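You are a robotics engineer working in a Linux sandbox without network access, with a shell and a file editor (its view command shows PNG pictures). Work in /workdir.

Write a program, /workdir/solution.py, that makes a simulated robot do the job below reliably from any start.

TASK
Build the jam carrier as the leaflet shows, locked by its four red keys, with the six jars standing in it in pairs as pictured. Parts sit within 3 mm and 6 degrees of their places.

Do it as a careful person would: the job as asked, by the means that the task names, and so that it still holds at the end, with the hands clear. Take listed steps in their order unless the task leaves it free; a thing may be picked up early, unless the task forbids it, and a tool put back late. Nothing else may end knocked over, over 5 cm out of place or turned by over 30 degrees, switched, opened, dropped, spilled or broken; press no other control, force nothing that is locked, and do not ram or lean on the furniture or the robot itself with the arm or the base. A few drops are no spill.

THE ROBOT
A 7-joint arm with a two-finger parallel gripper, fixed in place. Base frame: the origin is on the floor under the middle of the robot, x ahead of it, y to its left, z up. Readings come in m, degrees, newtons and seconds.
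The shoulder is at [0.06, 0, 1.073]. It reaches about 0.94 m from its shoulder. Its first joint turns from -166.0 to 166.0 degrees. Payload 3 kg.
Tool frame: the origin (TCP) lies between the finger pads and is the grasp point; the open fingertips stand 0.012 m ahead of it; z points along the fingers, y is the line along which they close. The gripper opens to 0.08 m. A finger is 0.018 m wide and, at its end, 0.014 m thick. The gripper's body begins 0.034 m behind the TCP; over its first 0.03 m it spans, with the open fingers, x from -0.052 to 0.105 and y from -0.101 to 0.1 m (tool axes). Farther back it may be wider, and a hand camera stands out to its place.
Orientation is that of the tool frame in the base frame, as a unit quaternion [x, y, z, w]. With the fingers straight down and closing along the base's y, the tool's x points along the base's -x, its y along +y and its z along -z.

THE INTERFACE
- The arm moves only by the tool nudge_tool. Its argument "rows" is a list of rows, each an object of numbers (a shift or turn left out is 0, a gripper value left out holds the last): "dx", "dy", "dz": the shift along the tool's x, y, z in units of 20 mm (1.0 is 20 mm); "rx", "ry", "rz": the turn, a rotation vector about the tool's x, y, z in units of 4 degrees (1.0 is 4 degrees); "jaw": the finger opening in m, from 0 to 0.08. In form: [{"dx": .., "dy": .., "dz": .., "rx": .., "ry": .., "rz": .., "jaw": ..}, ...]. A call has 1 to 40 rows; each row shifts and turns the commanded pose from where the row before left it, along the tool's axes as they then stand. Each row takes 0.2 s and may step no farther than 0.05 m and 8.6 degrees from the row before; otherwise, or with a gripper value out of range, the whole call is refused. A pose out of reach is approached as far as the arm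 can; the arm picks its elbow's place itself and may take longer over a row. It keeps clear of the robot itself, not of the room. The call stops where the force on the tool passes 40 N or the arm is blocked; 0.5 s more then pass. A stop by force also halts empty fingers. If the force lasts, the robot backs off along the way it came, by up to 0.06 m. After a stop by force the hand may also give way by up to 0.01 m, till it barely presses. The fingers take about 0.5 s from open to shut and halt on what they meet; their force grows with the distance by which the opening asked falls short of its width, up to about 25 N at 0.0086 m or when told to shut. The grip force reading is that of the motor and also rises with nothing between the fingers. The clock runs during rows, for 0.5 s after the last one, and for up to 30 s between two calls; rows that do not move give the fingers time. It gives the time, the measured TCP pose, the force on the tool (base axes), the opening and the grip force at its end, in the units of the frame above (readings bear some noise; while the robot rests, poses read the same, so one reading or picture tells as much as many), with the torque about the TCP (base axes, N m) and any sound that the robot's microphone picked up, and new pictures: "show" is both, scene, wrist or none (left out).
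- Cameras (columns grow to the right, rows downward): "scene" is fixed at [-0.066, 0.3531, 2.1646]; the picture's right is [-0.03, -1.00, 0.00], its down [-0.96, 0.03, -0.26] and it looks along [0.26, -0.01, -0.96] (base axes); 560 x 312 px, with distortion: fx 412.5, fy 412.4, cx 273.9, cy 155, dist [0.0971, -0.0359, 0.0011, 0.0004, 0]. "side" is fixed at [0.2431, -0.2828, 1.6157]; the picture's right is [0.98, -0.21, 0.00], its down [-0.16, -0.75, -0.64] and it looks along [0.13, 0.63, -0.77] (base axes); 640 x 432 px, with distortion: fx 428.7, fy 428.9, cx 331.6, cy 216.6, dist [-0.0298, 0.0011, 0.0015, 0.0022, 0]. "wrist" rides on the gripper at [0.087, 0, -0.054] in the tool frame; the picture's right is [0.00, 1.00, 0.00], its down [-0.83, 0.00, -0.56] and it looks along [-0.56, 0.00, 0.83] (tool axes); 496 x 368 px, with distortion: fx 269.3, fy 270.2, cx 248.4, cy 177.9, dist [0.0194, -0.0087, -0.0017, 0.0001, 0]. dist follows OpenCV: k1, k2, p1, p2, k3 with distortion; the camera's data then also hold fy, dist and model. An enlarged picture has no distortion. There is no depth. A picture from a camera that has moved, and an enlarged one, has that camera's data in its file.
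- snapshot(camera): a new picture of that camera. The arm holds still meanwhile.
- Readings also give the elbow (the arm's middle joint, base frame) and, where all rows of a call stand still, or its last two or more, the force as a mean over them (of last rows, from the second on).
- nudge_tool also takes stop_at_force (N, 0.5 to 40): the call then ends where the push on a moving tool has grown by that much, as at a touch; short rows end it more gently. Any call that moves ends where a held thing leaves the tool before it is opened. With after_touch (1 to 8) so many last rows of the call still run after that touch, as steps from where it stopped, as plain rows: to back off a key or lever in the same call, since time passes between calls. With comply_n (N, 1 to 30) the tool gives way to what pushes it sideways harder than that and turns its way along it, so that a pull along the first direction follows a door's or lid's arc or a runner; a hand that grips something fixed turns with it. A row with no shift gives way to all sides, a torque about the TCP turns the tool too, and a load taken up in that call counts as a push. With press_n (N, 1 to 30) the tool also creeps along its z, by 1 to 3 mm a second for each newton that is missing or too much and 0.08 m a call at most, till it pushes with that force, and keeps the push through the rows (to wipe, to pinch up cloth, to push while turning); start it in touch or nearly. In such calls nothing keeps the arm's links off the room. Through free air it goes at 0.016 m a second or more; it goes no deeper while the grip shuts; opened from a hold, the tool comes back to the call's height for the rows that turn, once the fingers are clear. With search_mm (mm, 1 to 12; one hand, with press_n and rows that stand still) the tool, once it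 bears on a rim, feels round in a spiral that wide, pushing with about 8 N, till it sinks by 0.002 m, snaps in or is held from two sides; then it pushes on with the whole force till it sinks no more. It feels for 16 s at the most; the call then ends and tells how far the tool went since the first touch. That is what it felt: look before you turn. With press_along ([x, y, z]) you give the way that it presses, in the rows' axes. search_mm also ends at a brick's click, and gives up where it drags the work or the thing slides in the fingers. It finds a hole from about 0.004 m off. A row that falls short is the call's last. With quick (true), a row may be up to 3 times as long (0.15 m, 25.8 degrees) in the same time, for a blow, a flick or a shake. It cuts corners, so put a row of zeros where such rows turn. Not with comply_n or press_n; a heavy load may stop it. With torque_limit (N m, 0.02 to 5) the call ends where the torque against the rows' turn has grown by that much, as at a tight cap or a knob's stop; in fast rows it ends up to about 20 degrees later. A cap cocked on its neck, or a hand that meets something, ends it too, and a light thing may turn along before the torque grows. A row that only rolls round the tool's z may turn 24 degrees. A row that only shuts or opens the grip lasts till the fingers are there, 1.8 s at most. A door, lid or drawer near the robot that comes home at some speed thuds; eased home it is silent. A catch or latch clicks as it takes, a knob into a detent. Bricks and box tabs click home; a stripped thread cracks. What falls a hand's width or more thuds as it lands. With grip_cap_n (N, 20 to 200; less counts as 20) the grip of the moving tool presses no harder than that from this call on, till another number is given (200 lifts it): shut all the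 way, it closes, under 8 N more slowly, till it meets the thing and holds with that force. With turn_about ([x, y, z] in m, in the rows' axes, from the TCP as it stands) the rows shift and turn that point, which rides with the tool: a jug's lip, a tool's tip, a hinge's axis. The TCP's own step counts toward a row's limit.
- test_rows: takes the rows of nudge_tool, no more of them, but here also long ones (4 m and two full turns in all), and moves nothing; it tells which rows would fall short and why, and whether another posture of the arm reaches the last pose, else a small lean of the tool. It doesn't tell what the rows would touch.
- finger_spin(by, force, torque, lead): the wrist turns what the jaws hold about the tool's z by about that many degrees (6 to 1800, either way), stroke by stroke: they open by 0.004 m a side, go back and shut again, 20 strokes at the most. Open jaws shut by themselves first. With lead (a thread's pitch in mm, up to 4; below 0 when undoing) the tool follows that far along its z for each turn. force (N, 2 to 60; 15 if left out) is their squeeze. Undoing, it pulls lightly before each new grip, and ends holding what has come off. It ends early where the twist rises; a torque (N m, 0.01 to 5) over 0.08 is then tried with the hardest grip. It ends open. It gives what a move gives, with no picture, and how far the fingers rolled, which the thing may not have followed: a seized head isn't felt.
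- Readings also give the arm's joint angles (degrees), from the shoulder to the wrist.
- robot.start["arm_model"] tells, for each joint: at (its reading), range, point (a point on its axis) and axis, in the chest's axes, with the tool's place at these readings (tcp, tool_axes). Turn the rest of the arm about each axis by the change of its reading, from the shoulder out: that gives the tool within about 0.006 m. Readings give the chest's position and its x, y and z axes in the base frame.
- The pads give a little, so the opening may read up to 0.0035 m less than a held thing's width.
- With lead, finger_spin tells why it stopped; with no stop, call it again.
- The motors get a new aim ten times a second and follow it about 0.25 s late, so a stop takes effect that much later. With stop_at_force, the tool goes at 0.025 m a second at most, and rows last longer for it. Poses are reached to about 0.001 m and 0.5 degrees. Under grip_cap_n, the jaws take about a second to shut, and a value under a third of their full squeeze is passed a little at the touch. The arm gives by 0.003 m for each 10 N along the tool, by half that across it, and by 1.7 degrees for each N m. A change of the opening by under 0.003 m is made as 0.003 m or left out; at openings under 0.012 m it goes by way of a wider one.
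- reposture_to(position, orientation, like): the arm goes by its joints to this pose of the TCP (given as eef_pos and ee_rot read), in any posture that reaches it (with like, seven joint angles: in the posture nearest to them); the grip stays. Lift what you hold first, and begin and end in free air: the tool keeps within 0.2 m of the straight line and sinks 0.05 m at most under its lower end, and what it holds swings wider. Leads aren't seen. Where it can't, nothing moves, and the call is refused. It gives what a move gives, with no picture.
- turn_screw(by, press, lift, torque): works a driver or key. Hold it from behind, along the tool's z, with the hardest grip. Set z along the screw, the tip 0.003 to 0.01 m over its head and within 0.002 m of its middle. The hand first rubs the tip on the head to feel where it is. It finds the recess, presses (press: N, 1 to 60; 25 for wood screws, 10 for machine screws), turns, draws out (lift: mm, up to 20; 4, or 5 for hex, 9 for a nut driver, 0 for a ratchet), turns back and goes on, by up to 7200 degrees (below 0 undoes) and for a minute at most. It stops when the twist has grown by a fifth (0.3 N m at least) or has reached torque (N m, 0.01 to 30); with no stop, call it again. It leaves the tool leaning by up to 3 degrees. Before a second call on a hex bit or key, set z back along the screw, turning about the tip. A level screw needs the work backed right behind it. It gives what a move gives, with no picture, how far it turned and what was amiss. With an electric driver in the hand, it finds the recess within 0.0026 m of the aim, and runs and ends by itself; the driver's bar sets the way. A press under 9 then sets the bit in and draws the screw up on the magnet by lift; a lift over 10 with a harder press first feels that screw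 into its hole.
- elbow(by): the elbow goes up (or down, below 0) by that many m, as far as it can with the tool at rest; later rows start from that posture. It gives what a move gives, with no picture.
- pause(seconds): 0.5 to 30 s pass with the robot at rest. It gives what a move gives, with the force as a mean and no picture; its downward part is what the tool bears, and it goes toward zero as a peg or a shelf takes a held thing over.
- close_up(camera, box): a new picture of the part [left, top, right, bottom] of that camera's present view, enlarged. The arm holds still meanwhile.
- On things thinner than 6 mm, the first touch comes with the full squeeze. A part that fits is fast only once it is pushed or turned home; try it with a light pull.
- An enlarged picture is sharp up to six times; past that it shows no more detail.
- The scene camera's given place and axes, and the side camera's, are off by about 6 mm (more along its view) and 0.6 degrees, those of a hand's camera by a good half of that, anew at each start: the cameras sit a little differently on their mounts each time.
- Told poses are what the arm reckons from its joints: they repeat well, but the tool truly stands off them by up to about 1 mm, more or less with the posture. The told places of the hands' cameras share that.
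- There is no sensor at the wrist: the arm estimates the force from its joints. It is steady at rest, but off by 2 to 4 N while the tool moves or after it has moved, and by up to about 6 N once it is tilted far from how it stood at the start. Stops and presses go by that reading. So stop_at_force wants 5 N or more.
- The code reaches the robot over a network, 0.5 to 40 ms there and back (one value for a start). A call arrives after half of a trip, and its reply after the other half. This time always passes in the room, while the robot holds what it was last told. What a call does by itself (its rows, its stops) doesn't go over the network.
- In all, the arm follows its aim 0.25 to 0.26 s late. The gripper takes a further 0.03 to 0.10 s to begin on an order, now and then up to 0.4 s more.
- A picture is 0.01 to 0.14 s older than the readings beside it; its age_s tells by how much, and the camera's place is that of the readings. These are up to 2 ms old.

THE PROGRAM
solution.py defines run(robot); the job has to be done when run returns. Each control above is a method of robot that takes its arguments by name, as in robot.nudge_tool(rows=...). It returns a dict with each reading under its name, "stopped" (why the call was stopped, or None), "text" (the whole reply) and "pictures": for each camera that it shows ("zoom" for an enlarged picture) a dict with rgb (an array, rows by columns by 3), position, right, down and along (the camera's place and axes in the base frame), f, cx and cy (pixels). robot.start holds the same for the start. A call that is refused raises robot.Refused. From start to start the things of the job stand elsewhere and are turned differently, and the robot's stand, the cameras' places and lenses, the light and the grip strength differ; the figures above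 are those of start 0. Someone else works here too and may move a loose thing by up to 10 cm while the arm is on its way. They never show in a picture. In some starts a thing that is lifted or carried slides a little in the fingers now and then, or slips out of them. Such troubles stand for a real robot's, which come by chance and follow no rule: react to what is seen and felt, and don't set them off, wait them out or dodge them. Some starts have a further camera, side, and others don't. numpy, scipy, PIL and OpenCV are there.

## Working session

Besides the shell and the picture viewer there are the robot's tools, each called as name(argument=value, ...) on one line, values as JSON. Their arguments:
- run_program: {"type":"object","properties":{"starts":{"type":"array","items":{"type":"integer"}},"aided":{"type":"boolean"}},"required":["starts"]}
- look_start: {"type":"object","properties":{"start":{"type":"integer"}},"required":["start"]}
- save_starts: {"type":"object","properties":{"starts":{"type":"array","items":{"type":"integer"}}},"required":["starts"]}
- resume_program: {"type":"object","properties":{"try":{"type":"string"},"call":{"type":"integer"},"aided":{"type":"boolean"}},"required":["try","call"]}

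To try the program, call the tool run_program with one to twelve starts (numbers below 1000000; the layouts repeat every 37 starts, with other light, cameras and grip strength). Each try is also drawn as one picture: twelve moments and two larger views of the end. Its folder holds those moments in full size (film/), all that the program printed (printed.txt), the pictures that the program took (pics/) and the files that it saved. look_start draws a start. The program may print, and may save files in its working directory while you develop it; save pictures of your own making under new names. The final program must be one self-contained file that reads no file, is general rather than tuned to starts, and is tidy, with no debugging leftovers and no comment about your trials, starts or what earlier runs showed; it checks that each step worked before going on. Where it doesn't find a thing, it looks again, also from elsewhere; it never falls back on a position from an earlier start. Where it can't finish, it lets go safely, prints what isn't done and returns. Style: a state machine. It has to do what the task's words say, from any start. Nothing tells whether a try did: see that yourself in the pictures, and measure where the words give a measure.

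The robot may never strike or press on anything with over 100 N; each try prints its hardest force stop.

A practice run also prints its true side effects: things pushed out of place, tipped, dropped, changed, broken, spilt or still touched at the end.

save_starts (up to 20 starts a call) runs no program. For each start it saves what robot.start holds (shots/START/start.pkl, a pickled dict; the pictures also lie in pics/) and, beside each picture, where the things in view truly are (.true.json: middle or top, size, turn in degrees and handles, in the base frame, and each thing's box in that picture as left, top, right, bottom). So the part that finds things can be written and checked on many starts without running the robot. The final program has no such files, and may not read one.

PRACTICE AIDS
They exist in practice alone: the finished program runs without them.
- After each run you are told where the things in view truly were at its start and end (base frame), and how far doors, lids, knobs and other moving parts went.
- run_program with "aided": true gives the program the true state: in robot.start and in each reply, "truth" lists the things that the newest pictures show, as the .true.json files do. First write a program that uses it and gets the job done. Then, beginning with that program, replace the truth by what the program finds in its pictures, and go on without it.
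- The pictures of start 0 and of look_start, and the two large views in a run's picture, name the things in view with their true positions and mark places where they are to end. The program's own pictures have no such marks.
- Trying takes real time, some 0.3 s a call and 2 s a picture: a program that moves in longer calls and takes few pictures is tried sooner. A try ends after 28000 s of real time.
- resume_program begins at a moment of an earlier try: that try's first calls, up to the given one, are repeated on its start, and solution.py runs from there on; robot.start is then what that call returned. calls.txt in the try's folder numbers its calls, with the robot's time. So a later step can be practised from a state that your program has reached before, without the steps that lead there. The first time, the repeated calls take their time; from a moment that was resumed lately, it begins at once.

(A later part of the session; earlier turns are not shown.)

```bash
cd /workdir && wc -l src/*.py && cat src/a_geometry.py src/d_world.py
```

```text
   287 src/a_geometry.py
   342 src/b_vision.py
   237 src/c_arm.py
   213 src/d_world.py
   328 src/e_plan.py
   586 src/f_job.py
  1993 total
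"""Builds the jam carrier. Lengths are in mm, angles in degrees, poses are 4 x 4 matrices."""
import collections
import copy
import functools
import itertools

import cv2
import numpy as np
from scipy.spatial import ConvexHull, cKDTree
from scipy.spatial.transform import Rotation

X, Y, Z = np.eye(3)


# ---------------------------------------------------------------- poses

def pose(rotation=None, position=(0, 0, 0)):
    T = np.eye(4)
    if rotation is not None:
        T[:3, :3] = rotation
    T[:3, 3] = position
    return T


def shift(x=0.0, y=0.0, z=0.0):
    return pose(None, (x, y, z))


def spin(axis, angle):
    return pose(Rotation.from_rotvec(np.radians(angle) * np.asarray(axis, float)).as_matrix())


def inv(T):
    return pose(T[:3, :3].T, -T[:3, :3].T @ T[:3, 3])


def apply(T, points):
    return np.asarray(points, float) @ T[:3, :3].T + T[:3, 3]


def motion(six):
    """The pose of a shift and a rotation vector, or the poses of rows of them."""
    T = np.tile(np.eye(4), np.shape(six)[:-1] + (1, 1))
    T[..., :3, :3], T[..., :3, 3] = Rotation.from_rotvec(np.radians(six[..., 3:])).as_matrix(), six[..., :3]
    return T


def six_of(T):
    return np.r_[T[:3, 3], np.degrees(Rotation.from_matrix(T[:3, :3]).as_rotvec())]


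def apart(A, B):
    """The distance and the angle between two poses."""
    d = six_of(inv(A) @ B)
    return np.linalg.norm(d[:3]), np.linalg.norm(d[3:])


def between(A, B, share):
    return A @ motion(six_of(inv(A) @ B) * share)


def shifted(T, vector):
    return pose(T[:3, :3], T[:3, 3] + vector)


def unit(v):
    return v / np.maximum(np.linalg.norm(v, axis=-1, keepdims=True), 1e-9)


def heading(v):
    return np.degrees(np.arctan2(v[1], v[0]))


def level(angle):
    return np.array([np.cos(np.radians(angle)), np.sin(np.radians(angle)), 0.0])


def wrap(angle, period=360.0):
    return (angle + period / 2) % period - period / 2


# ---------------------------------------------------------------- shapes

class Prism:
    """An outline with holes, drawn in two of the axes and pushed out along the third."""

    def __init__(self, axes, span, outline, *holes, round_=False):
        self.axes = ['xyz'.index(a) for a in axes]
        self.low, self.high = span
        self.round = round_
        loops = [self._wound(outline, 1)] + [self._wound(h, -1) for h in holes]
        self.a = np.vstack(loops)
        self.outer = slice(len(loops[0]))
        starts = np.cumsum([0] + [len(loop) for loop in loops])
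        self.following = np.concatenate([np.roll(np.arange(a, b), -1) for a, b in zip(starts, starts[1:])])
        self.b = self.a[self.following]
        self.normal = unit((self.b - self.a)[:, ::-1] * (1, -1))
        self.normal_before = self.normal[np.argsort(self.following)]
        self.corners = np.vstack([self.lift(self.a, self.low), self.lift(self.a, self.high)])

    @staticmethod
    def _wound(loop, sense):
        p = np.array(loop, float)
        area = np.sum(p[:, 0] * np.roll(p[:, 1], -1) - p[:, 1] * np.roll(p[:, 0], -1))
        return p if area * sense > 0 else p[::-1]

    def lift(self, flat, height):
        out = np.empty((len(flat), 3))
        out[:, self.axes[:2]] = flat
        out[:, self.axes[2]] = height
        return out

    def covers(self, flat):
        u, v = flat[:, :1], flat[:, 1:]
        (au, av), (bu, bv) = self.a.T, self.b.T
        spans = (av > v) != (bv > v)
        return (spans & (u < au + (v - av) * (bu - au) / np.where(bv == av, 1, bv - av))).sum(1) % 2 == 1

    def hides(self, points, eye):
        """For each point, whether its line to the eye passes through the prism."""
        p = points[:, self.axes]
        d = eye[self.axes] - p
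        w = np.where(np.abs(d[:, 2]) < 1e-9, 1e-9, d[:, 2])
        ends = np.clip(np.sort(np.c_[self.low - p[:, 2], self.high - p[:, 2]] / w[:, None], 1), 0, 1)
        s, e = p[:, :2] + d[:, :2] * ends[:, :1], p[:, :2] + d[:, :2] * ends[:, 1:]
        near = (ends[:, 1] > ends[:, 0]) & (np.maximum(s, e) > self.a.min(0)).all(1) \
            & (np.minimum(s, e) < self.a.max(0)).all(1)
        s, e = s[near, None], e[near, None]

        def side(a, b, c):
            return (b[..., 0] - a[..., 0]) * (c[..., 1] - a[..., 1]) > (b[..., 1] - a[..., 1]) * (c[..., 0] - a[..., 0])

        cut = (side(s, e, self.a) != side(s, e, self.b)) & (side(self.a, self.b, s) != side(self.a, self.b, e))
        near[near] = cut.any(1) | self.covers(s[:, 0])
        return near

    def edges(self):
        """Each edge as its ends, the normals of its two faces and whether it only shows in outline."""
        out = []
        walls, before = self.lift(self.normal, 0), self.lift(self.normal_before, 0)
        for height, sense in ((self.low, -1), (self.high, 1)):
            cap = np.eye(3)[self.axes[2]] * sense
            out += [(a, b, n, cap, False) for a, b, n in zip(self.lift(self.a, height), self.lift(self.b, height), walls)]
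        return out + [(a, b, n, m, self.round)
                      for a, b, n, m in zip(self.lift(self.a, self.low), self.lift(self.a, self.high), walls, before)]

    def skin(self, step):
        """Points spread evenly over the surface, each with its normal."""
        def spread(length):
            count = max(1, int(round(length / step)))
            return (np.arange(count) + 0.5) / count

        rim = np.vstack([[np.r_[a + share * (b - a), n] for share in spread(np.linalg.norm(b - a))]
                         for a, b, n in zip(self.a, self.b, self.normal)])
        low, size = self.a.min(0), np.ptp(self.a, axis=0)
        face = low + size * np.array(list(itertools.product(*map(spread, size))))
        face = face[self.covers(face)]
        heights = self.low + (self.high - self.low) * spread(self.high - self.low)
        return np.vstack([np.c_[self.lift(rim[:, :2], h), self.lift(rim[:, 2:], 0)] for h in heights]
                         + [np.c_[self.lift(face, h), self.lift(0 * face, s)] for h, s in ((self.low, -1), (self.high, 1))])


class Shape:
    """A rigid body made of prisms, with points along its edges and over its surface."""

    def __init__(self, *prisms, step=6.0):
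        self.prisms = prisms
        self.pitch = step / 6
        self.corners = np.vstack([p.corners for p in prisms])
        self.low, self.high = self.corners.min(0), self.corners.max(0)
        self.middle = (self.low + self.high) / 2
        self.radius = np.linalg.norm(self.high - self.low) / 2
        self.skin, self.normals = np.hsplit(np.vstack([p.skin(step) for p in prisms]), 2)
        rows = []
        for a, b, n, m, smooth in [e for p in prisms for e in p.edges()]:
            count = max(1, int(round(np.linalg.norm(b - a) / self.pitch)))
            points = a + (b - a) * ((np.arange(count) + 0.5) / count)[:, None]
            rows.append(np.c_[points, np.tile(np.r_[unit(b - a), n, m, smooth], (count, 1))])
        rows = np.vstack(rows)
        free = np.ones(len(rows), bool)
        for p in prisms if len(prisms) > 1 else ():
            for out, back in ((6, 9), (9, 6)):
                q = (rows[:, :3] + 0.3 * rows[:, out:out + 3] - 0.1 * rows[:, back:back + 3])[:, p.axes]
                free &= ~((q[:, 2] > p.low) & (q[:, 2] < p.high) & p.covers(q[:, :2]))
        self.rim = rows[free]
        self.cloud = np.vstack([p.skin(0.6 * step)[:, :3] for p in prisms] + [self.corners, self.rim[::3, :3]])

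    def hides(self, points, eye):
        hidden = np.zeros(len(points), bool)
        ray = unit(points - eye)
        near = np.linalg.norm(np.cross(ray, self.middle - eye), axis=1) < self.radius
        if near.any():
            hidden[near] = np.any([p.hides(points[near], eye) for p in self.prisms], 0)
        return hidden


class Group:
    """Shapes at fixed poses, to be looked at as one."""
    pitch = 1.0

    def __init__(self, bodies):
        self.bodies = bodies
        self.corners = np.vstack([apply(T, shape.corners) for shape, T in bodies])
        self.middle = (self.corners.min(0) + self.corners.max(0)) / 2
        self.radius = np.linalg.norm(np.ptp(self.corners, axis=0)) / 2
        self.rim = np.vstack([np.c_[apply(T, shape.rim[:, :3]), shape.rim[:, 3:12] @ np.kron(np.eye(3), T[:3, :3].T),
                                    shape.rim[:, 12]] for shape, T in bodies])

    def hides(self, points, eye):
        return hidden_by(self.bodies, points, eye)


def hidden_by(bodies, points, eye):
    hidden = np.zeros(len(points), bool)
    for shape, T in bodies:
        back = inv(T)
        hidden |= shape.hides(apply(back, points), apply(back, eye))
    return hidden


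def rectangle(u0, u1, v0, v1):
    return [(u0, v0), (u1, v0), (u1, v1), (u0, v1)]


def box(x0, x1, y0, y1, z0, z1):
    return Prism('xyz', (z0, z1), rectangle(x0, x1, y0, y1))


def drum(radius, z0, z1):
    return Prism('xyz', (z0, z1), [radius * level(a)[:2] for a in range(0, 360, 15)], round_=True)


def mirrored(half):
    """An outline from its half on the positive side of the first axis."""
    return half + [(-u, v) for u, v in half[::-1]]


def fourfold(quarter):
    return mirrored([(u, -v) for u, v in quarter] + quarter[::-1])


def slot(middle, half, mouth, depth):
    """A slot with chamfers in an outline that runs along the first axis; depth is signed."""
    chamfer = np.sign(depth) * 2
    return [(middle - half - 2, mouth), (middle - half, mouth + chamfer), (middle - half, mouth + depth),
            (middle + half, mouth + depth), (middle + half, mouth + chamfer), (middle + half + 2, mouth)]


KEY_HOLES = [rectangle(100, 117, -4.5, 4.5), rectangle(-117, -100, -4.5, 4.5)]
FLOOR_OUTLINE = fourfold([(90, 68), (90, 24), (124, 24), (127, 21)])
FLOOR = Shape(Prism('xyz', (12, 24), FLOOR_OUTLINE, rectangle(-90, 90, -2.5, 2.5), *KEY_HOLES))
END_OUTLINE = mirrored([(78, 0), (78, 70), (70.5, 70), (68.5, 68), (68.5, 45.5), (59.5, 45.5), (59.5, 65.5),
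                        (23.5, 152), (15.5, 159)])
END = Shape(Prism('xzy', (-5, 5), END_OUTLINE, rectangle(-24.5, 24.5, 11.5, 24.5), rectangle(-10.5, 10.5, 127.5, 144.5)))
RACKED_ENDS = Shape(*[Prism('xzy', (y - 5, y + 5), [(u, max(v + 8, 29)) for u, v in END_OUTLINE]) for y in (-25, 25)])
SIDE = Shape(Prism('xzy', (-4, 4), mirrored(slot(95.25, 5.75, 0, 22.5) + [(113, 0), (113, 46)])))
RACKED_SIDES = Shape(box(-113, 113, 16, 24, 22, 54), box(-113, 113, 56, 64, 22, 54))
LONG = Shape(Prism('xzy', (-2, 2), mirrored([(87, 0), (89, 2), (89, 42)] + slot(30.4, 2.5, 42, -18.25)[::-1])))
SHORT = Shape(Prism('xzy', (-2, 2), slot(0, 2.5, 0, 18.25) + [(59, 0), (59, 36), (-59, 36), (-59, 0)]))
BAR = Shape(Prism('xyz', (0, 16), fourfold([(124, 10), (127, 7)]), *KEY_HOLES))
KEY = Shape(Prism('yzx', (-8, 8), mirrored([(4, 0), (4, 20), (8, 20), (8, 38)])), step=4.0)
JAR = Shape(drum(26, 0, 55), drum(22.5, 61, 74))
LID = Shape(drum(22.5, 61, 73.4))


def rack(length, width, top, rows):
    rails = [[(y + s * (half + 6), 8), (y + s * (half + 6), top), (y + s * half, top), (y + s * half, 8)][::-s]
             for y, half in rows for s in (-1, 1)]
    return Shape(Prism('yzx', (-length, length), [(width, 8), (width, 0), (-width, 0), (-width, 8)] + sum(rails, [])))


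END_RACK = rack(84, 46, 29, [(-25, 5.5), (25, 5.5)])
SIDE_RACK = rack(130, 82, 22, [(-60, 2.5), (-20, 2.5), (20, 4.5), (60, 4.5)])
RACK_PLATE = Shape(box(-130, 130, -82, 82, 0, 15), step=12.0)
BLOCK_HOLES = (-75, -25, 25, 75)
BLOCK = Shape(Prism('xyz', (0, 24), rectangle(-100, 100, -22, 22),
                    *[rectangle(x - 8.5, x + 8.5, -4.5, 4.5) for x in BLOCK_HOLES]))
LEAFLET = Shape(Prism('yzx', (-210, 210), [(0, 3), (149, 260), (152, 258), (3, 1)]), step=12.0)
FINGER = Shape(Prism('yzx', (-9.5, 9.5), [(-0.5, 10), (14.5, 10), (15, -6), (27, -22), (27, -36), (14, -36), (14, -22),
                                          (6, -7), (-0.5, -7)]))
PADS = Shape(box(-9, 9, 40, 49.35, -5.6, 9.25), box(-9, 9, -49.35, -40, -5.6, 9.25), step=3.0)
PADS.rim = PADS.rim[(np.abs(PADS.rim[:, 1]) > 42) & (np.abs(PADS.rim[:, 3]) < 0.5)
                    & ~((np.abs(PADS.rim[:, 4]) > 0.9) & (PADS.rim[:, 0] > 8) & (PADS.rim[:, 2] < 0))]


def fingers(tool, gap):
    return [(FINGER, tool @ spin(Z, a) @ shift(0, gap / 2, 0)) for a in (0, 180)]


# ---------------------------------------------------------------- the things

UPRIGHT = np.eye(4)
BOTH_WAYS = (UPRIGHT, spin(Z, 180))


def grasp(x, z, lean=0.0, back=0.0):
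    """The tool's pose on a part, closing along the part's y. A positive lean lifts the camera."""
    return shift(x, 0, z) @ DOWN @ spin(Y, lean) @ shift(0, 0, -back)


def resting(shape, turn):
    """The pose of a shape that lies on the table, turned so."""
    return shifted(turn, -apply(turn, shape.corners)[:, 2].min() * Z)


# A grasp with its cost and the width of what it grips; the planner adds the part's turn and the goal that suit it.
Hold = collections.namedtuple('Hold', 'cost pose width turn goal', defaults=(0, 0))
JAW_ROOM = 14


class Kind:
    """A sort of thing: how it looks, the grasps that build it in and the hand's span round it.

    `rests` are the ways it can be put down, the handiest first; `regrips` are further grasps to turn it from one to another.
    """

    def __init__(self, name, shape, colour, count=1, grasps=(), regrips=(), rests=(), period=180, sight=None, span=(0, 0)):
        self.name, self.shape, self.colour, self.count, self.sight = name, shape, colour, count, sight or shape
        self.grasps, self.regrips, self.period = list(grasps), list(regrips), period
        self.rests = [UPRIGHT] + [resting(shape, turn) for turn in rests]
        self.reach = np.array([(x, y, 0) for x in (-1, 0, 1) for y in (-1, 0, 1)]) * np.r_[span, 0]
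        self.turns = [spin(Z, a) for a in range(0, 360, max(period, 10))]


ON_EDGE, ON_FACE, ON_HEAD = spin(Y, 90), spin(X, 90), spin(X, 180)
KEY_GRASPS = [Hold(cost, grasp(x, z, lean), 16) for cost, x, z, lean in (
    (0, -5, 34, 0), (0.3, -6, 35, -20), (0.5, -8, 38, -41), (0.5, -10, 38, -38), (1, -10.5, 38, -42), (1, 0, 41, 0),
    (1, 3, 35, 25), (1.5, 8, 37, 45), (1, -10, 33, -60), (1, -8, 30, -75), (1.5, -7, 30, -90), (2, 10, 33, 60), (2, 7, 30, 90))]
KEY_REGRIPS = [Hold(hold.cost + 1, spin(Z, 90) @ hold.pose, 16) for hold in KEY_GRASPS + [Hold(2, grasp(-9.5, 8, -118), 16)]]
JAR_GRASPS = [Hold(abs(lean) / 15, grasp(0, 72, lean, abs(lean) / 20), 45) for lean in (0, 8, 15, -15, 22, 30, -30, 45, -45)]
JAR_REGRIPS = [Hold(2 + abs(abs(lean) - 50) / 20, grasp(0, z, lean, 5), 52)
               for z, lean in ((47, 45), (47, -45), (45, 60), (45, -60), (45, 75), (25, 135), (25, -135))]
END_GRASPS = [Hold(abs(lean) / 8, grasp(0, 152, lean), 10) for lean in (0, 10, -10, 20, -20, 30, -30, 45, -45, 60, -60)]
END_REGRIPS = [Hold(8 + abs(lean) / 20, spin(Z, 90) @ grasp(0, 146, lean, back), 60)
               for lean, back in ((20, 0), (-20, 0), (35, 0), (-35, 0), (50, 0), (-50, 0), (50, 14), (-50, 14), (70, 10.5), (-70, 10.5))]


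def plate(name, shape, colour, count, grasps):
    """A kind of thin plate. One that lies flat is taken by its edges, stood on end in the rack and then taken by its faces."""
    _, half, height = shape.high
    faces = [Hold(3, grasp(x, height - 5, lean), 2 * half) for x in (0, 15, -15) for lean in (45, -45, 30, -30)]
    edges = [Hold(4 + abs(lean) / 30, shift(0, 0, height / 2) @ inv(ON_FACE) @ grasp(10, up - half, lean), height)
             for lean, up in ((0, 13), (10, 14.4), (-10, 14.4), (25, 15.7), (-25, 15.7), (40, 16), (-40, 16))]
    return Kind(name, shape, colour, count, [Hold(cost, hold, 2 * half) for cost, hold in grasps], faces + edges, [ON_EDGE, ON_FACE])


CARRIER_FLOOR = Kind('floor', FLOOR, 'wood', 1, [Hold(0, grasp(x, 20) @ turn, 48) for x in (-111, 111) for turn in BOTH_WAYS])
CARRIER_END = Kind('end', END, 'wood', 2, END_GRASPS, END_REGRIPS, [ON_FACE])
CARRIER_SIDE = plate('side', SIDE, 'green', 2, [(abs(x + 33) / 20 + abs(lean) / 8, grasp(x, 38, lean))
                                                for x in (-33, -10, 15) for lean in (0, 15, -15)])
LONG_DIVIDER = plate('long divider', LONG, 'wood', 1, [(abs(x - 22) / 4, grasp(x, 35)) for x in (20, 22, 24)])
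SHORT_DIVIDER = plate('short divider', SHORT, 'wood', 2, [(0, grasp(x, 39, lean)) for x in (35, 38, 41) for lean in (38, 42, 46, 50)])
HANDLE_BAR = Kind('bar', BAR, 'wood', 1, [Hold(abs(lean + 18) / 10, grasp(-20, 15, lean, abs(lean) / 10), 20)
                                          for lean in (-18, -10, 0, 15, 30)], span=(55, 105))
HANDLE_BAR.turns += [turn @ resting(BAR, ON_HEAD) for turn in BOTH_WAYS]
RED_KEY = Kind('key', KEY, 'red', 4, KEY_GRASPS, KEY_REGRIPS, [ON_EDGE, ON_FACE, ON_HEAD], span=(50, 50))
JARS = [Kind(name + ' jar', JAR, colour, 2, JAR_GRASPS, JAR_REGRIPS, [ON_EDGE, ON_HEAD], period=1, sight=LID)
        for name, colour in (('damson', 'purple'), ('quince', 'yellow'), ('tomato', 'red'))]
RACK_OF_ENDS = Kind('rack of the ends', END_RACK, 'brown')
RACK_OF_SIDES = Kind('rack of the sides', SIDE_RACK, 'brown')
KEY_BLOCK = Kind('key block', BLOCK, 'wood')
STANDING_LEAFLET = Kind('leaflet', LEAFLET, 'paper', period=360)
KINDS = [CARRIER_FLOOR, RACK_OF_SIDES, RACK_OF_ENDS, *JARS, KEY_BLOCK, HANDLE_BAR, STANDING_LEAFLET, RED_KEY]
RACKED = {RACK_OF_ENDS: [(CARRIER_END, 0, -25), (CARRIER_END, 0, 25)],
          RACK_OF_SIDES: [(CARRIER_SIDE, 0, 20), (CARRIER_SIDE, 0, 60), (LONG_DIVIDER, 0, -20),
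                          (SHORT_DIVIDER, -71, -60), (SHORT_DIVIDER, 71, -60)]}
SLOTS = {CARRIER_SIDE: (20, 60), LONG_DIVIDER: (-20, -60), SHORT_DIVIDER: (-20, -60)}


class Thing:
    """`seat` is the pose in the carrier, once the thing is built in."""

    def __init__(self, kind, T):
        self.kind, self.shape, self.pose, self.seat = kind, kind.shape, T, None

    @property
    def middle(self):
        return apply(self.pose, self.shape.middle)

    @property
    def corners(self):
        return apply(self.pose, self.shape.corners)

    @property
    def stance(self):
        """The number of the rest that the thing is in; one more than there are if it is tilted."""
        likeness = [max(self.pose[2, :3] @ (rest @ turn)[2, :3] for turn in self.kind.turns) for rest in self.kind.rests]
        return int(np.argmax(likeness + [0.98]))

    @property
    def sight(self):
        """The part of the shape by which the thing is best seen."""
        return self.kind.sight if self.pose[2, 2] > 0.9 else self.shape

    @property
    def level_frame(self):
        """A frame at the thing's middle with z up and x along the thing."""
        along = self.pose[:3, 0] if abs(self.pose[2, 0]) < 0.7 else self.pose[:3, 2]
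        return shift(*self.middle) @ spin(Z, heading(along))


class World:
    """What is known of the things on the table."""

    def __init__(self, table):
        self.table, self.things = table, []
        self.floor = self.outline = None

    def of(self, kind):
        return [t for t in self.things if t.kind is kind]

    def built(self):
        return [t for t in self.things if t.seat is not None]

    def bodies(self, *but):
        return [(t.shape, t.pose) for t in self.things if t not in but]

    def known(self, *but):
        return [(t.shape, t.pose, t.kind.colour) for t in self.things if t not in but]

    def obstacles(self, *but):
        return Obstacles(self.bodies(*but), self.table)

    def add(self, kind, T):
        thing = Thing(kind, T)
        self.things.append(thing)
        self.things += [Thing(part, T @ shift(x, y, 8)) for part, x, y in RACKED.get(kind, ())]
        if kind is CARRIER_FLOOR:
            self.floor, thing.seat = thing, UPRIGHT
        return thing

    def place_carrier(self, T):
        for thing in self.built():
            thing.pose = T @ thing.seat

    def inside(self, points):
        """How far each point is within the part of the table that is known to be there."""
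        return -(points[..., :2] @ self.outline[:, :2].T + self.outline[:, 2]).max(-1)


def calibrate(pictures, floor):
    """The hand camera's true mount and the floor's pose: roughly from the floor's edges, then with the finger pads' too."""
    still = copy.copy(pictures[0])
    still.rgb, still.maps, still.tool, still.in_front = np.median([p.rgb for p in pictures], 0), {}, UPRIGHT, []
    slack, best = np.array([4, 4, 7, 0.4, 0.4, 0.4, 20, 20, 20, 0.01, 0.01, 10]), np.zeros(12)

    def placed(picture, x):
        picture.camera = picture.tool @ CAMERA @ motion(x[:6])
        return UPRIGHT if picture is still else floor @ motion(x[6:])

    def misses(x):
        return np.concatenate([x / slack] + [weight * (edges.predicted(placed(edges.picture, x)) - found)
                                             for edges, found, weight in sightings])

    for used, loose in ((pictures, 5), (pictures + [still], 2)):
        sightings = []
        for picture in used:
            shape, spacing, weight = (PADS, 2.0, 3) if picture is still else (FLOOR, 4.0, 1)
            fit = Fit(shape, placed(picture, best), [picture], (loose, loose, 5, 0.3, 0.3, loose / 5))
            if fit.support > 0.4 and fit.seen > 20:
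                edges = Edges(picture, shape, fit.pose, spacing=spacing).read()
                found, merit = edges.match(np.zeros(edges.count), 0.5)
                sightings.append((edges, found, np.sqrt(merit * weight)))
        for _ in range(4):
            miss, J = slopes(lambda d: misses(best + d), 12)
            best = best - np.linalg.lstsq(J, miss, rcond=None)[0]
    if len(sightings) < 5 or sightings[-1][0].picture is not still or misses(best).std() > 0.7:
        raise Trouble('the pictures of the floor do not agree')
    return CAMERA @ motion(best[:6]), floor @ motion(best[6:])


def table_grey(pictures):
    """The colour cast of the camera, from the grey table that fills most of its view."""
    chroma = np.vstack([p.chroma()[::4, ::4].reshape(-1, 2) + p.grey for p in pictures])
    grey = np.zeros(2)
    for reach in (0.2, 0.1, 0.06):
        grey = np.median(chroma[np.linalg.norm(chroma - grey, axis=1) < reach], 0)
    return tuple(grey)


def recognise(kind, pictures, known, middle, radius, fallen=False):
    """The likeliest pose of a thing of that kind on a patch of the table, or None."""
    def search(shape, colour, where=middle, reach=radius, least=0.45):
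        rests = kind.rests if fallen or kind is RED_KEY else kind.rests[:1]
        patch, fits = Search(pictures, colour, known, where, reach), []
        for most, tumbled in [(2, False), (4, False), (8, False)] + [(4, True)] * fallen:
            if not any(fit.merit > least + 0.15 + 0.2 * tumbled for fit in fits):
                for fit in patch.best(shape, rests, kind.period if len(rests) == 1 else 360, most, tumbled):
                    fit.merit -= 0.06 * tumbled
                    fits += [fit] * bool(fit.support > least / 2)
        best = max(fits, key=lambda fit: fit.merit, default=None)
        return best.pose if best and best.merit > least else None

    if kind is RACK_OF_ENDS:
        return search(RACKED_ENDS, 'wood')
    if kind is RACK_OF_SIDES:
        plate = search(RACK_PLATE, 'brown', least=0.1)
        sides = None if plate is None else search(RACKED_SIDES, 'green', plate[:3, 3], 120, 0.3)
        return None if sides is None else min(sides, sides @ shift(0, 80) @ spin(Z, 180), key=lambda T: apart(T, plate)[0])
    return search(kind.shape, kind.colour, least=0.2 if kind in JARS else 0.45)
```

```bash
cd /workdir && cat src/e_plan.py
```

```text
# ---------------------------------------------------------------- planning

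HOVER = 100.0
MOVABLE = {RED_KEY: 2.0, HANDLE_BAR: 4.0, **{jar: 2.0 for jar in JARS}}
# The room that building needs, in the carrier's frame: half length, half width and the height that may stand there.
ROOM = ((160, 90, 0), (255, 25, 0), (195, 115, 48), (130, 175, 85))
LATE_ROOM = ((140, 90, 0), (130, 175, 85))
FLOOR_ROOM = ((131, 28, 0), (94, 72, 0))
CARRIER_ROOM = ((125, 84, 0),)
BAR_REGRIP = Hold(0, grasp(71, 17), 20)
KEY_TOOL, DIVIDER_TOOL = grasp(-116.5, 46, -41), spin(Z, 90) @ grasp(35, 71, 48)


class Step:
    """A part to be built in. Each goal is a seat in the carrier and the pose at which the part is lowered."""

    def __init__(self, kind, method, seats, away=0.0, proud=0.0, turns=None, room=LATE_ROOM, askew=UPRIGHT, within=3.0):
        self.kind, self.method, self.room, self.askew, self.within = kind, method, room, askew, within
        self.goals = [(end @ seat @ turn, end @ shift(-away, 0, proud) @ seat @ turn)
                      for end, seat in seats for turn in turns or kind.turns]


def leaflet_steps():
    def pair(kind, method, seat, **options):
        return [Step(kind, method, [(end, seat)], **options) for end in BOTH_WAYS]

    return (pair(CARRIER_END, 'slide_on', shift(-95) @ spin(Z, 90), away=47, room=ROOM)
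            + pair(RED_KEY, 'drop_key', shift(-108.5, 0, 4), proud=4, turns=[UPRIGHT], room=ROOM, askew=shift(-6), within=6)
            + pair(CARRIER_SIDE, 'hang_side', shift(0, 64, 24))
            + [Step(LONG_DIVIDER, 'set_divider', [(UPRIGHT, shift(0, 0, 18))], askew=spin(Z, 14))]
            + pair(SHORT_DIVIDER, 'cross_divider', shift(30.4, 0, 24) @ spin(Z, 90), proud=8)
            + [Step(JARS[k], 'stand_jar', [(UPRIGHT, shift(61 * (k - 1), y, 24))], within=5) for k in (1, 0, 2) for y in (-32, 32)]
            + [Step(HANDLE_BAR, 'thread_bar', [(end, shift(-95, 0, 128)) for end in BOTH_WAYS], away=148, turns=[UPRIGHT], within=8),
               Step(HANDLE_BAR, 'push_bar', [(end, shift(0, 0, 128)) for end in BOTH_WAYS], turns=[UPRIGHT], within=4)]
            + pair(RED_KEY, 'pin_bar', shift(-108.5, 0, 124), proud=3, turns=[UPRIGHT], within=6))


class Move:
    """A thing, the hold on it and where it is lowered: in the carrier for a step, else on the table."""

    def __init__(self, thing, hold, entry, method, step=None, seat=None):
        self.thing, self.turn, self.hold, self.width = thing, thing.kind.turns[hold.turn], hold.pose, hold.width
        self.entry, self.method, self.step, self.seat = entry, method, step, seat


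def intrusion(points, T, room):
    """How deep each point reaches into the room of a carrier standing at T."""
    x, y, z = np.moveaxis(np.abs(apply(inv(T), points)), -1, 0)
    return np.max([np.where(z >= height, np.minimum(length - x, width - y), -99) for length, width, height in room], 0)


class Planner:
    def __init__(self, world, kinematics):
        self.world, self.kinematics = world, kinematics
        self.lean_strains = {}
        self.site, self.room, self.lane = None, ROOM, []

    def costs(self, tools, gaps, obstacles, rises=(0, 15, 40, 70, HOVER), least=0.8):
        """For each pose of the tool, what it costs to come down to it; infinite where it can't."""
        q, spare = self.kinematics.solve(tools)
        above, spare_above = self.kinematics.solve([shifted(T, rises[-1] * Z) for T in tools])
        spare = np.where(np.abs(above - q)[:, 4:].max(1) < 50, np.minimum(spare, spare_above), -1)
        joints, gaps = self.kinematics.forward(q)[1], np.broadcast_to(gaps, len(tools))
        costs = np.full(len(tools), np.inf)
        for k in np.flatnonzero(spare > 2):
            room = obstacles.arm_clearance(joints[k])
            for rise in rises:
                if room > least:
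                    room = min(room, obstacles.clearance(shifted(tools[k], rise * Z), gaps[k]))
            if room > least:
                costs[k] = max(8 - room, 0) ** 2 / 8 + max(14 - spare[k], 0) ** 2 / 40 + max(abs(q[k, 4]) - 70, 0) / 40
        return costs

    def narrow(self, holds, poses, room, obstacles, choice):
        """The holds that work on a part at one of the poses, the cheapest first; that pose's number is noted as `choice`."""
        if not holds:
            return []
        costs = self.costs([T @ hold.pose for hold in holds for T in poses], [hold.width + room for hold in holds for _ in poses],
                           obstacles).reshape(len(holds), -1)
        return sorted((hold._replace(cost=hold.cost + cost.min(), **{choice: cost.argmin()})
                       for hold, cost in zip(holds, costs) if cost.min() < np.inf), key=lambda hold: hold.cost)

    def picks(self, holds, kind, T, obstacles):
        return self.narrow(holds, [T @ turn for turn in kind.turns], JAW_ROOM, obstacles, 'turn')

    def next_move(self, step, may_drag):
        """What to do next toward a step: clear the site, drag the floor there, regrip the part or build it in."""
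        world = self.world
        self.site, hold = self.best_site() if may_drag else (world.floor.pose, None)
        self.room, path = step.room, [] if hold is None else self.drag_path(self.site)
        self.lane = [apply(T, FLOOR.cloud[::5]) for T in path]
        for thing in self.movable():
            points = apply(thing.pose, thing.shape.cloud)
            depths = [intrusion(points, self.site, self.room).max() - (0 if may_drag else 8)]
            if may_drag:
                depths += [intrusion(apply(thing.pose, thing.kind.reach), self.site, CARRIER_ROOM).max()]
                depths += [intrusion(points, T, FLOOR_ROOM).max() for T in path[1:]]
            if max(depths) > 0:
                move = self.aside(thing) or self.make_room(thing)
                if move or hold is not None:
                    return move
        return self.build(step) if hold is None else Move(world.floor, hold, self.site, 'drag')

    def movable(self):
        return [t for t in self.world.things if t.kind in MOVABLE and t.seat is None]

    def build(self, step):
        world, kind = self.world, step.kind
        if step.method == 'push_bar':
            bar = world.of(kind)[0]
            seat, entry = min(step.goals, key=lambda goal: apart(world.floor.pose @ goal[0], bar.pose)[1])
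            return Move(bar, BAR_REGRIP, entry, step.method, step, seat)
        loose = [t for t in world.of(kind) if t.seat is None]
        arrivals = self.narrow(kind.grasps, [world.floor.pose @ entry for _, entry in step.goals], 4, world.obstacles(*loose), 'goal')
        options = [(hold.cost + np.linalg.norm(thing.middle - self.kinematics.shoulder) / 100, thing, hold)
                   for thing in loose for hold in self.picks(arrivals, kind, thing.pose, world.obstacles())[:1]]
        if options:
            _, thing, hold = min(options, key=lambda option: option[0])
            seat, entry = step.goals[hold.goal]
            return Move(thing, hold, entry, step.method, step, seat)
        loose.sort(key=lambda t: t.stance)
        for attempt, thing in itertools.product((self.aside, self.make_room), loose if arrivals else ()):
            move = attempt(thing, arrivals)
            if move:
                return move
        return None

    def grid(self, pitch):
        """Places on the table within easy reach."""
        span = np.arange(-760, 761, pitch)
        places = np.array([(x, y, 0) for x in span for y in span if 330 < np.hypot(x, y) < 750], float)
        places += np.r_[self.kinematics.shoulder[:2], self.world.table]
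        return places[self.world.inside(places) > 0]

    def spots(self, thing, rest, avoid):
        """Poses on free parts of the table, outside the room of the site, the roomiest first."""
        world = self.world
        others = np.vstack([apply(T, shape.cloud[::3]) for shape, T in world.bodies(thing)] + self.lane + list(avoid))
        tree = cKDTree(others[:, :2])
        places = self.grid(25)
        places = places[tree.query(places[:, :2])[0] > 25]
        centred = shift(*-apply(rest, thing.shape.middle)[:2]) @ rest
        outline = apply(centred, thing.shape.cloud[::9])
        ranked = []
        for yaw in range(0, 1 if thing.kind in JARS and rest is UPRIGHT else 360, 30):
            points = apply(spin(Z, yaw), outline) + places[:, None]
            room = tree.query(points[..., :2])[0].min(1)
            reach = apply(spin(Z, yaw) @ centred, thing.kind.reach) + places[:, None]
            depth = np.maximum(intrusion(points, self.site, self.room).max(1), intrusion(reach, self.site, CARRIER_ROOM).max(1))
            free = (room > 14) & (depth < -8) & (world.inside(points).min(1) > -10)
            cost = 0.05 * np.linalg.norm(places - thing.middle, axis=1) - np.minimum(room, 90)
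            ranked += [(cost[k], shift(*places[k]) @ spin(Z, yaw) @ centred) for k in np.flatnonzero(free)]
        return [T for _, T in sorted(ranked, key=lambda spot: spot[0])][:150]

    def slots(self, thing, rest):
        """Free poses in the slots of the rack."""
        rack = self.world.of(RACK_OF_SIDES)[0]
        centred = shift(*-apply(rest, thing.shape.middle)[:2]) @ rest
        leeway = 132 - apply(centred, thing.shape.corners)[:, 0].max()
        tree = cKDTree(self.world.obstacles(thing, rack).points)
        poses = [rack.pose @ shift(share * leeway, y, 8) @ turn @ centred
                 for share in (0, 0.5, -0.5, 0.9, -0.9) for y in SLOTS[thing.kind] for turn in BOTH_WAYS]
        return [T for T in poses if tree.query(apply(T, thing.shape.cloud))[0].min() > 10]

    def aside(self, thing, onward=None, avoid=(), ignoring=()):
        """A move that takes a thing from where it is and parks it."""
        picks = self.picks(thing.kind.grasps + thing.kind.regrips, thing.kind, thing.pose, self.world.obstacles(*ignoring))
        return self.park(thing, picks, onward, avoid, ignoring)

    def park(self, thing, holds, onward=None, avoid=(), ignoring=()):
        """A move that puts a thing down upright where one of the holds `onward` can take it, or else in a handier rest."""
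        kind = thing.kind
        obstacles, bare = self.world.obstacles(thing, *ignoring), Obstacles([], -8 * (kind in SLOTS))
        for number, rest in enumerate(kind.rests[:max(thing.stance + (onward is None), 1)]):
            slotted = kind in SLOTS and number < 2
            fitting = [hold for hold in holds
                       if any(bare.clearance(rest @ turn @ hold.pose, hold.width + 10) > 1.5 for turn in BOTH_WAYS)]
            for spot in (self.slots(thing, rest) if slotted else self.spots(thing, rest, avoid)) if fitting else ():
                if onward and not self.picks(onward[:8] if number == 0 else kind.regrips, kind, spot, obstacles):
                    continue
                for hold in self.narrow(fitting[:8], [spot @ T for T in kind.turns], 10, obstacles, 'goal')[:1]:
                    return Move(thing, hold, spot @ kind.turns[hold.goal], 'slot_in' if slotted else 'set_down')
        return None

    def make_room(self, thing, onward=None):
        """A move that takes away something that keeps the hand from this thing."""
        near = sorted((t for t in self.movable() if t is not thing),
                      key=lambda t: np.linalg.norm(apply(t.pose, t.shape.cloud) - thing.middle, axis=1).min())[:4]
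        ring = np.array([thing.middle + r * level(a) for r in (50, 100) for a in range(0, 360, 20)])
        for group in [g for size in (1, 2, 3) for g in itertools.combinations(near, size)]:
            for blocker in group if self.aside(thing, onward, ignoring=group) else ():
                move = self.aside(blocker, avoid=[ring])
                if move:
                    return move
        return None

    def best_site(self):
        """Where to build: the floor's pose there, and the grasp that drags it there if it has to move."""
        world, floor = self.world, self.world.floor
        things = [t for t in world.things if t is not floor and t.kind is not CARRIER_END]
        clouds = [np.vstack([apply(t.pose, t.shape.rim[::14, :3]), t.corners]) for t in things]
        points, first = np.vstack(clouds), np.cumsum([0] + [len(c) for c in clouds[:-1]])
        reaches = np.vstack([apply(t.pose, t.kind.reach) for t in things])
        prices = np.array([MOVABLE.get(t.kind, 1000.0) for t in things])
        feet = np.array([(x, y, 0) for x in (-150, 150) for y in (-80, 80)])

        def price(depths):
            return np.where(depths > 0, prices, 0.3 * np.clip(1 + depths / 15, 0, 1)).sum()

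        def depths_in(T):
            return np.maximum(np.maximum.reduceat(intrusion(points, T, ROOM), first),
                              intrusion(reaches, T, CARRIER_ROOM).reshape(len(things), -1).max(1))

        sites = [floor.pose] + [shift(*place) @ spin(Z, heading(floor.pose[:3, 0]) + turn)
                                for place in self.grid(20) if np.linalg.norm(place - floor.pose[:3, 3]) < 280
                                for turn in range(-130, 131, 10)]
        sites = [T for T in sites if T is floor.pose or world.inside(apply(T, feet)).min() > -15]
        costs = np.array([price(depths_in(T)) + (0 if T is floor.pose else 1.5 + np.dot(apart(T, floor.pose), (0.005, 0.012)))
                          for T in sites])
        fixed = world.obstacles(floor, *[t for t in world.things if t.kind in MOVABLE or t.kind is CARRIER_END])
        best = (np.inf, floor.pose, None)
        for k in np.argsort(costs):
            T = sites[k]
            if costs[k] >= min(best[0], 500):
                break
            cost = costs[k] + self.lean_strain(T)
            cost += self.strain(T, fixed) if cost < best[0] else 0
            if cost >= best[0]:
                continue
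            if T is floor.pose:
                best = (cost, T, None)
                continue
            path = self.drag_path(T)
            swept = np.max([intrusion(points, step, FLOOR_ROOM) for step in path[1:]], 0)
            depths = np.maximum(depths_in(T), np.maximum.reduceat(swept, first))
            cost += price(depths) - price(depths_in(T))
            obstacles = world.obstacles(floor, *[t for t, depth in zip(things, depths) if depth > 0])
            for hold in CARRIER_FLOOR.grasps if cost < best[0] else ():
                tools = [step @ hold.pose for step in path]
                if np.ptp(self.kinematics.solve(tools)[0][:, 6]) < 180:
                    strain = self.costs(tools, hold.width + JAW_ROOM, obstacles, rises=(0, 40, HOVER), least=4).max()
                    best = min(best, (cost + strain / 4, T, hold), key=lambda site: site[0])
        return best[1:]

    def drag_path(self, site):
        """The floor's poses from where it lies to a site."""
        start = self.world.floor.pose
        way, turn = site[:3, 3] - start[:3, 3], wrap(heading(site[:3, 0]) - heading(start[:3, 0]))
        return [shifted(start, share * way) @ spin(Z, share * turn) for share in np.linspace(0, 1, 9)]

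    def lean_strain(self, site):
        """What it costs the arm to lean in to the keys and dividers; it only depends on the site's reach and turn."""
        outward = (site[:3, 3] - self.kinematics.shoulder) * (1, 1, 0)
        reach, turn = 15 * round(np.linalg.norm(outward) / 15), 5 * round(wrap(heading(site[:3, 0]) - heading(outward), 180) / 5)
        if (reach, turn) not in self.lean_strains:
            T = shift(self.kinematics.shoulder[0] + reach, self.kinematics.shoulder[1], self.world.table) @ spin(Z, turn)
            tools = [T @ end @ tool for tool in (KEY_TOOL, DIVIDER_TOOL) for end in BOTH_WAYS]
            costs = self.costs(tools, 20, Obstacles([], self.world.table - 10), (0, HOVER))
            flips = 0.02 * np.abs(self.kinematics.solve(tools)[0][:, 2])
            self.lean_strains[reach, turn] = (costs + flips)[:2].sum() + (costs + flips)[2:].min()
        return self.lean_strains[reach, turn]

    def strain(self, site, obstacles):
        """What the poses cost that leave the arm the least choice."""
        keys = [site @ end @ KEY_TOOL for end in BOTH_WAYS]
        sides = [site @ end @ shift(0, 64, 24) @ turn @ grasp(-33, 38) for end in BOTH_WAYS for turn in BOTH_WAYS]
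        ends = [site @ end @ shift(-142, 0, 0) @ spin(Z, a) @ grasp(0, 152) for end in BOTH_WAYS for a in (90, -90)]
        bars = [site @ end @ shift(x, 0, 128) @ grasp(-20, 15) for end in BOTH_WAYS for x in (-245, 90)]
        costs = self.costs(keys + sides + ends + bars, 20, obstacles)
        for k in (10, 12):
            if obstacles.clearance(bars[k - 10], 20, (BAR, inv(grasp(-20, 15)))) < 15:
                costs[k] = np.inf
        return 0.2 * costs[:2].sum() + costs[2:10].reshape(4, 2).min(1).sum() + costs[10:].reshape(2, 2).max(1).min()

    def view(self, target, distance, azimuths, elevations, thing=None):
        """The first of these views on a place that the arm can take, unless a later one shows much more of the thing."""
        tools = [shift(*target) @ spin(Z, azimuth) @ DOWN @ spin(Y, elevation - 55.8) @ shift(*-apply(CAMERA, distance * Z))
                 for azimuth in azimuths for elevation in elevations]
        costs = self.costs(tools, 80, self.world.obstacles(), rises=(0,), least=15)
        tools = [tool for tool, cost in zip(tools, costs) if cost < 1]
        if thing is None or not tools:
            return tools[0] if tools else None
        points = apply(thing.pose, thing.shape.skin[::3])
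        hidden = np.array([hidden_by(self.world.bodies(thing), points, (tool @ CAMERA)[:3, 3]).mean() for tool in tools])
        return tools[np.argmax(hidden < hidden.min() + 0.15)]

    def route(self, start, joints, goal, gap, obstacles, load=None):
        """A way from start to goal that is clear of everything and as low as may be, or None.

        It has poses that lead up, joint angles that lead across, and poses that lead down.
        """
        def room(T):
            return obstacles.clearance(T, gap, load)

        kinematics = self.kinematics
        arrival = kinematics.solve([goal])[0][0]
        for rise in (None, 0, 40, 90, 150, 220, 300):
            height = max(start[2, 3], goal[2, 3]) + (rise or 0)
            (up, first), (over, last) = [self.lifted(T, q, T[2, 3] if rise is None else height)
                                         for T, q in ((start, joints), (goal, arrival))]
            ascent, sweep, descent = self.line(start, up), self.sweep(first, last), self.line(over, goal)
            across, arms = kinematics.forward(sweep[1:])[:2]
            sag = 50 * Z * (abs(last[4] - first[4]) > 90)
            if room(goal) > 0 and all(room(T) > min(room(end) - 1.5, 20) for end, leg in ((start, ascent), (goal, descent)) for T in leg) \
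                    and all(room(shifted(T, -sag)) > 22 and obstacles.arm_clearance(arm) > 5 for T, arm in zip(across, arms)):
                return ascent[-1::-2][::-1], sweep, descent[-1::-2][::-1]
        return None

    def lifted(self, T, joints, height):
        """The pose raised to a height and drawn in as far as the arm's reach asks, with its joint angles."""
        inward = unit((self.kinematics.shoulder - T[:3, 3]) * (1, 1, 0))
        tools = [shifted(T, (height - T[2, 3]) * Z + drawn * inward) for drawn in range(0, 300, 20)]
        q, spare = self.kinematics.settle(tools, [joints] * len(tools))
        best = np.argmax(spare > min(spare.max(), 0) - 4)
        return tools[best], q[best]

    @staticmethod
    def line(start, goal):
        count = int(np.ceil(apart(start, goal)[0] / 19 - 0.001))
        return [between(start, goal, (k + 1) / count) for k in range(count)]

    def sweep(self, first, last):
        """Even steps of the joints, each a small one for the tool."""
        dense = self.kinematics.forward(np.linspace(first, last, 60))[0]
        steps = np.array([apart(a, b) for a, b in zip(dense, dense[1:])])
        return np.linspace(first, last, int(np.max(steps / (19, 3.7)) * len(steps)) + 2)
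```

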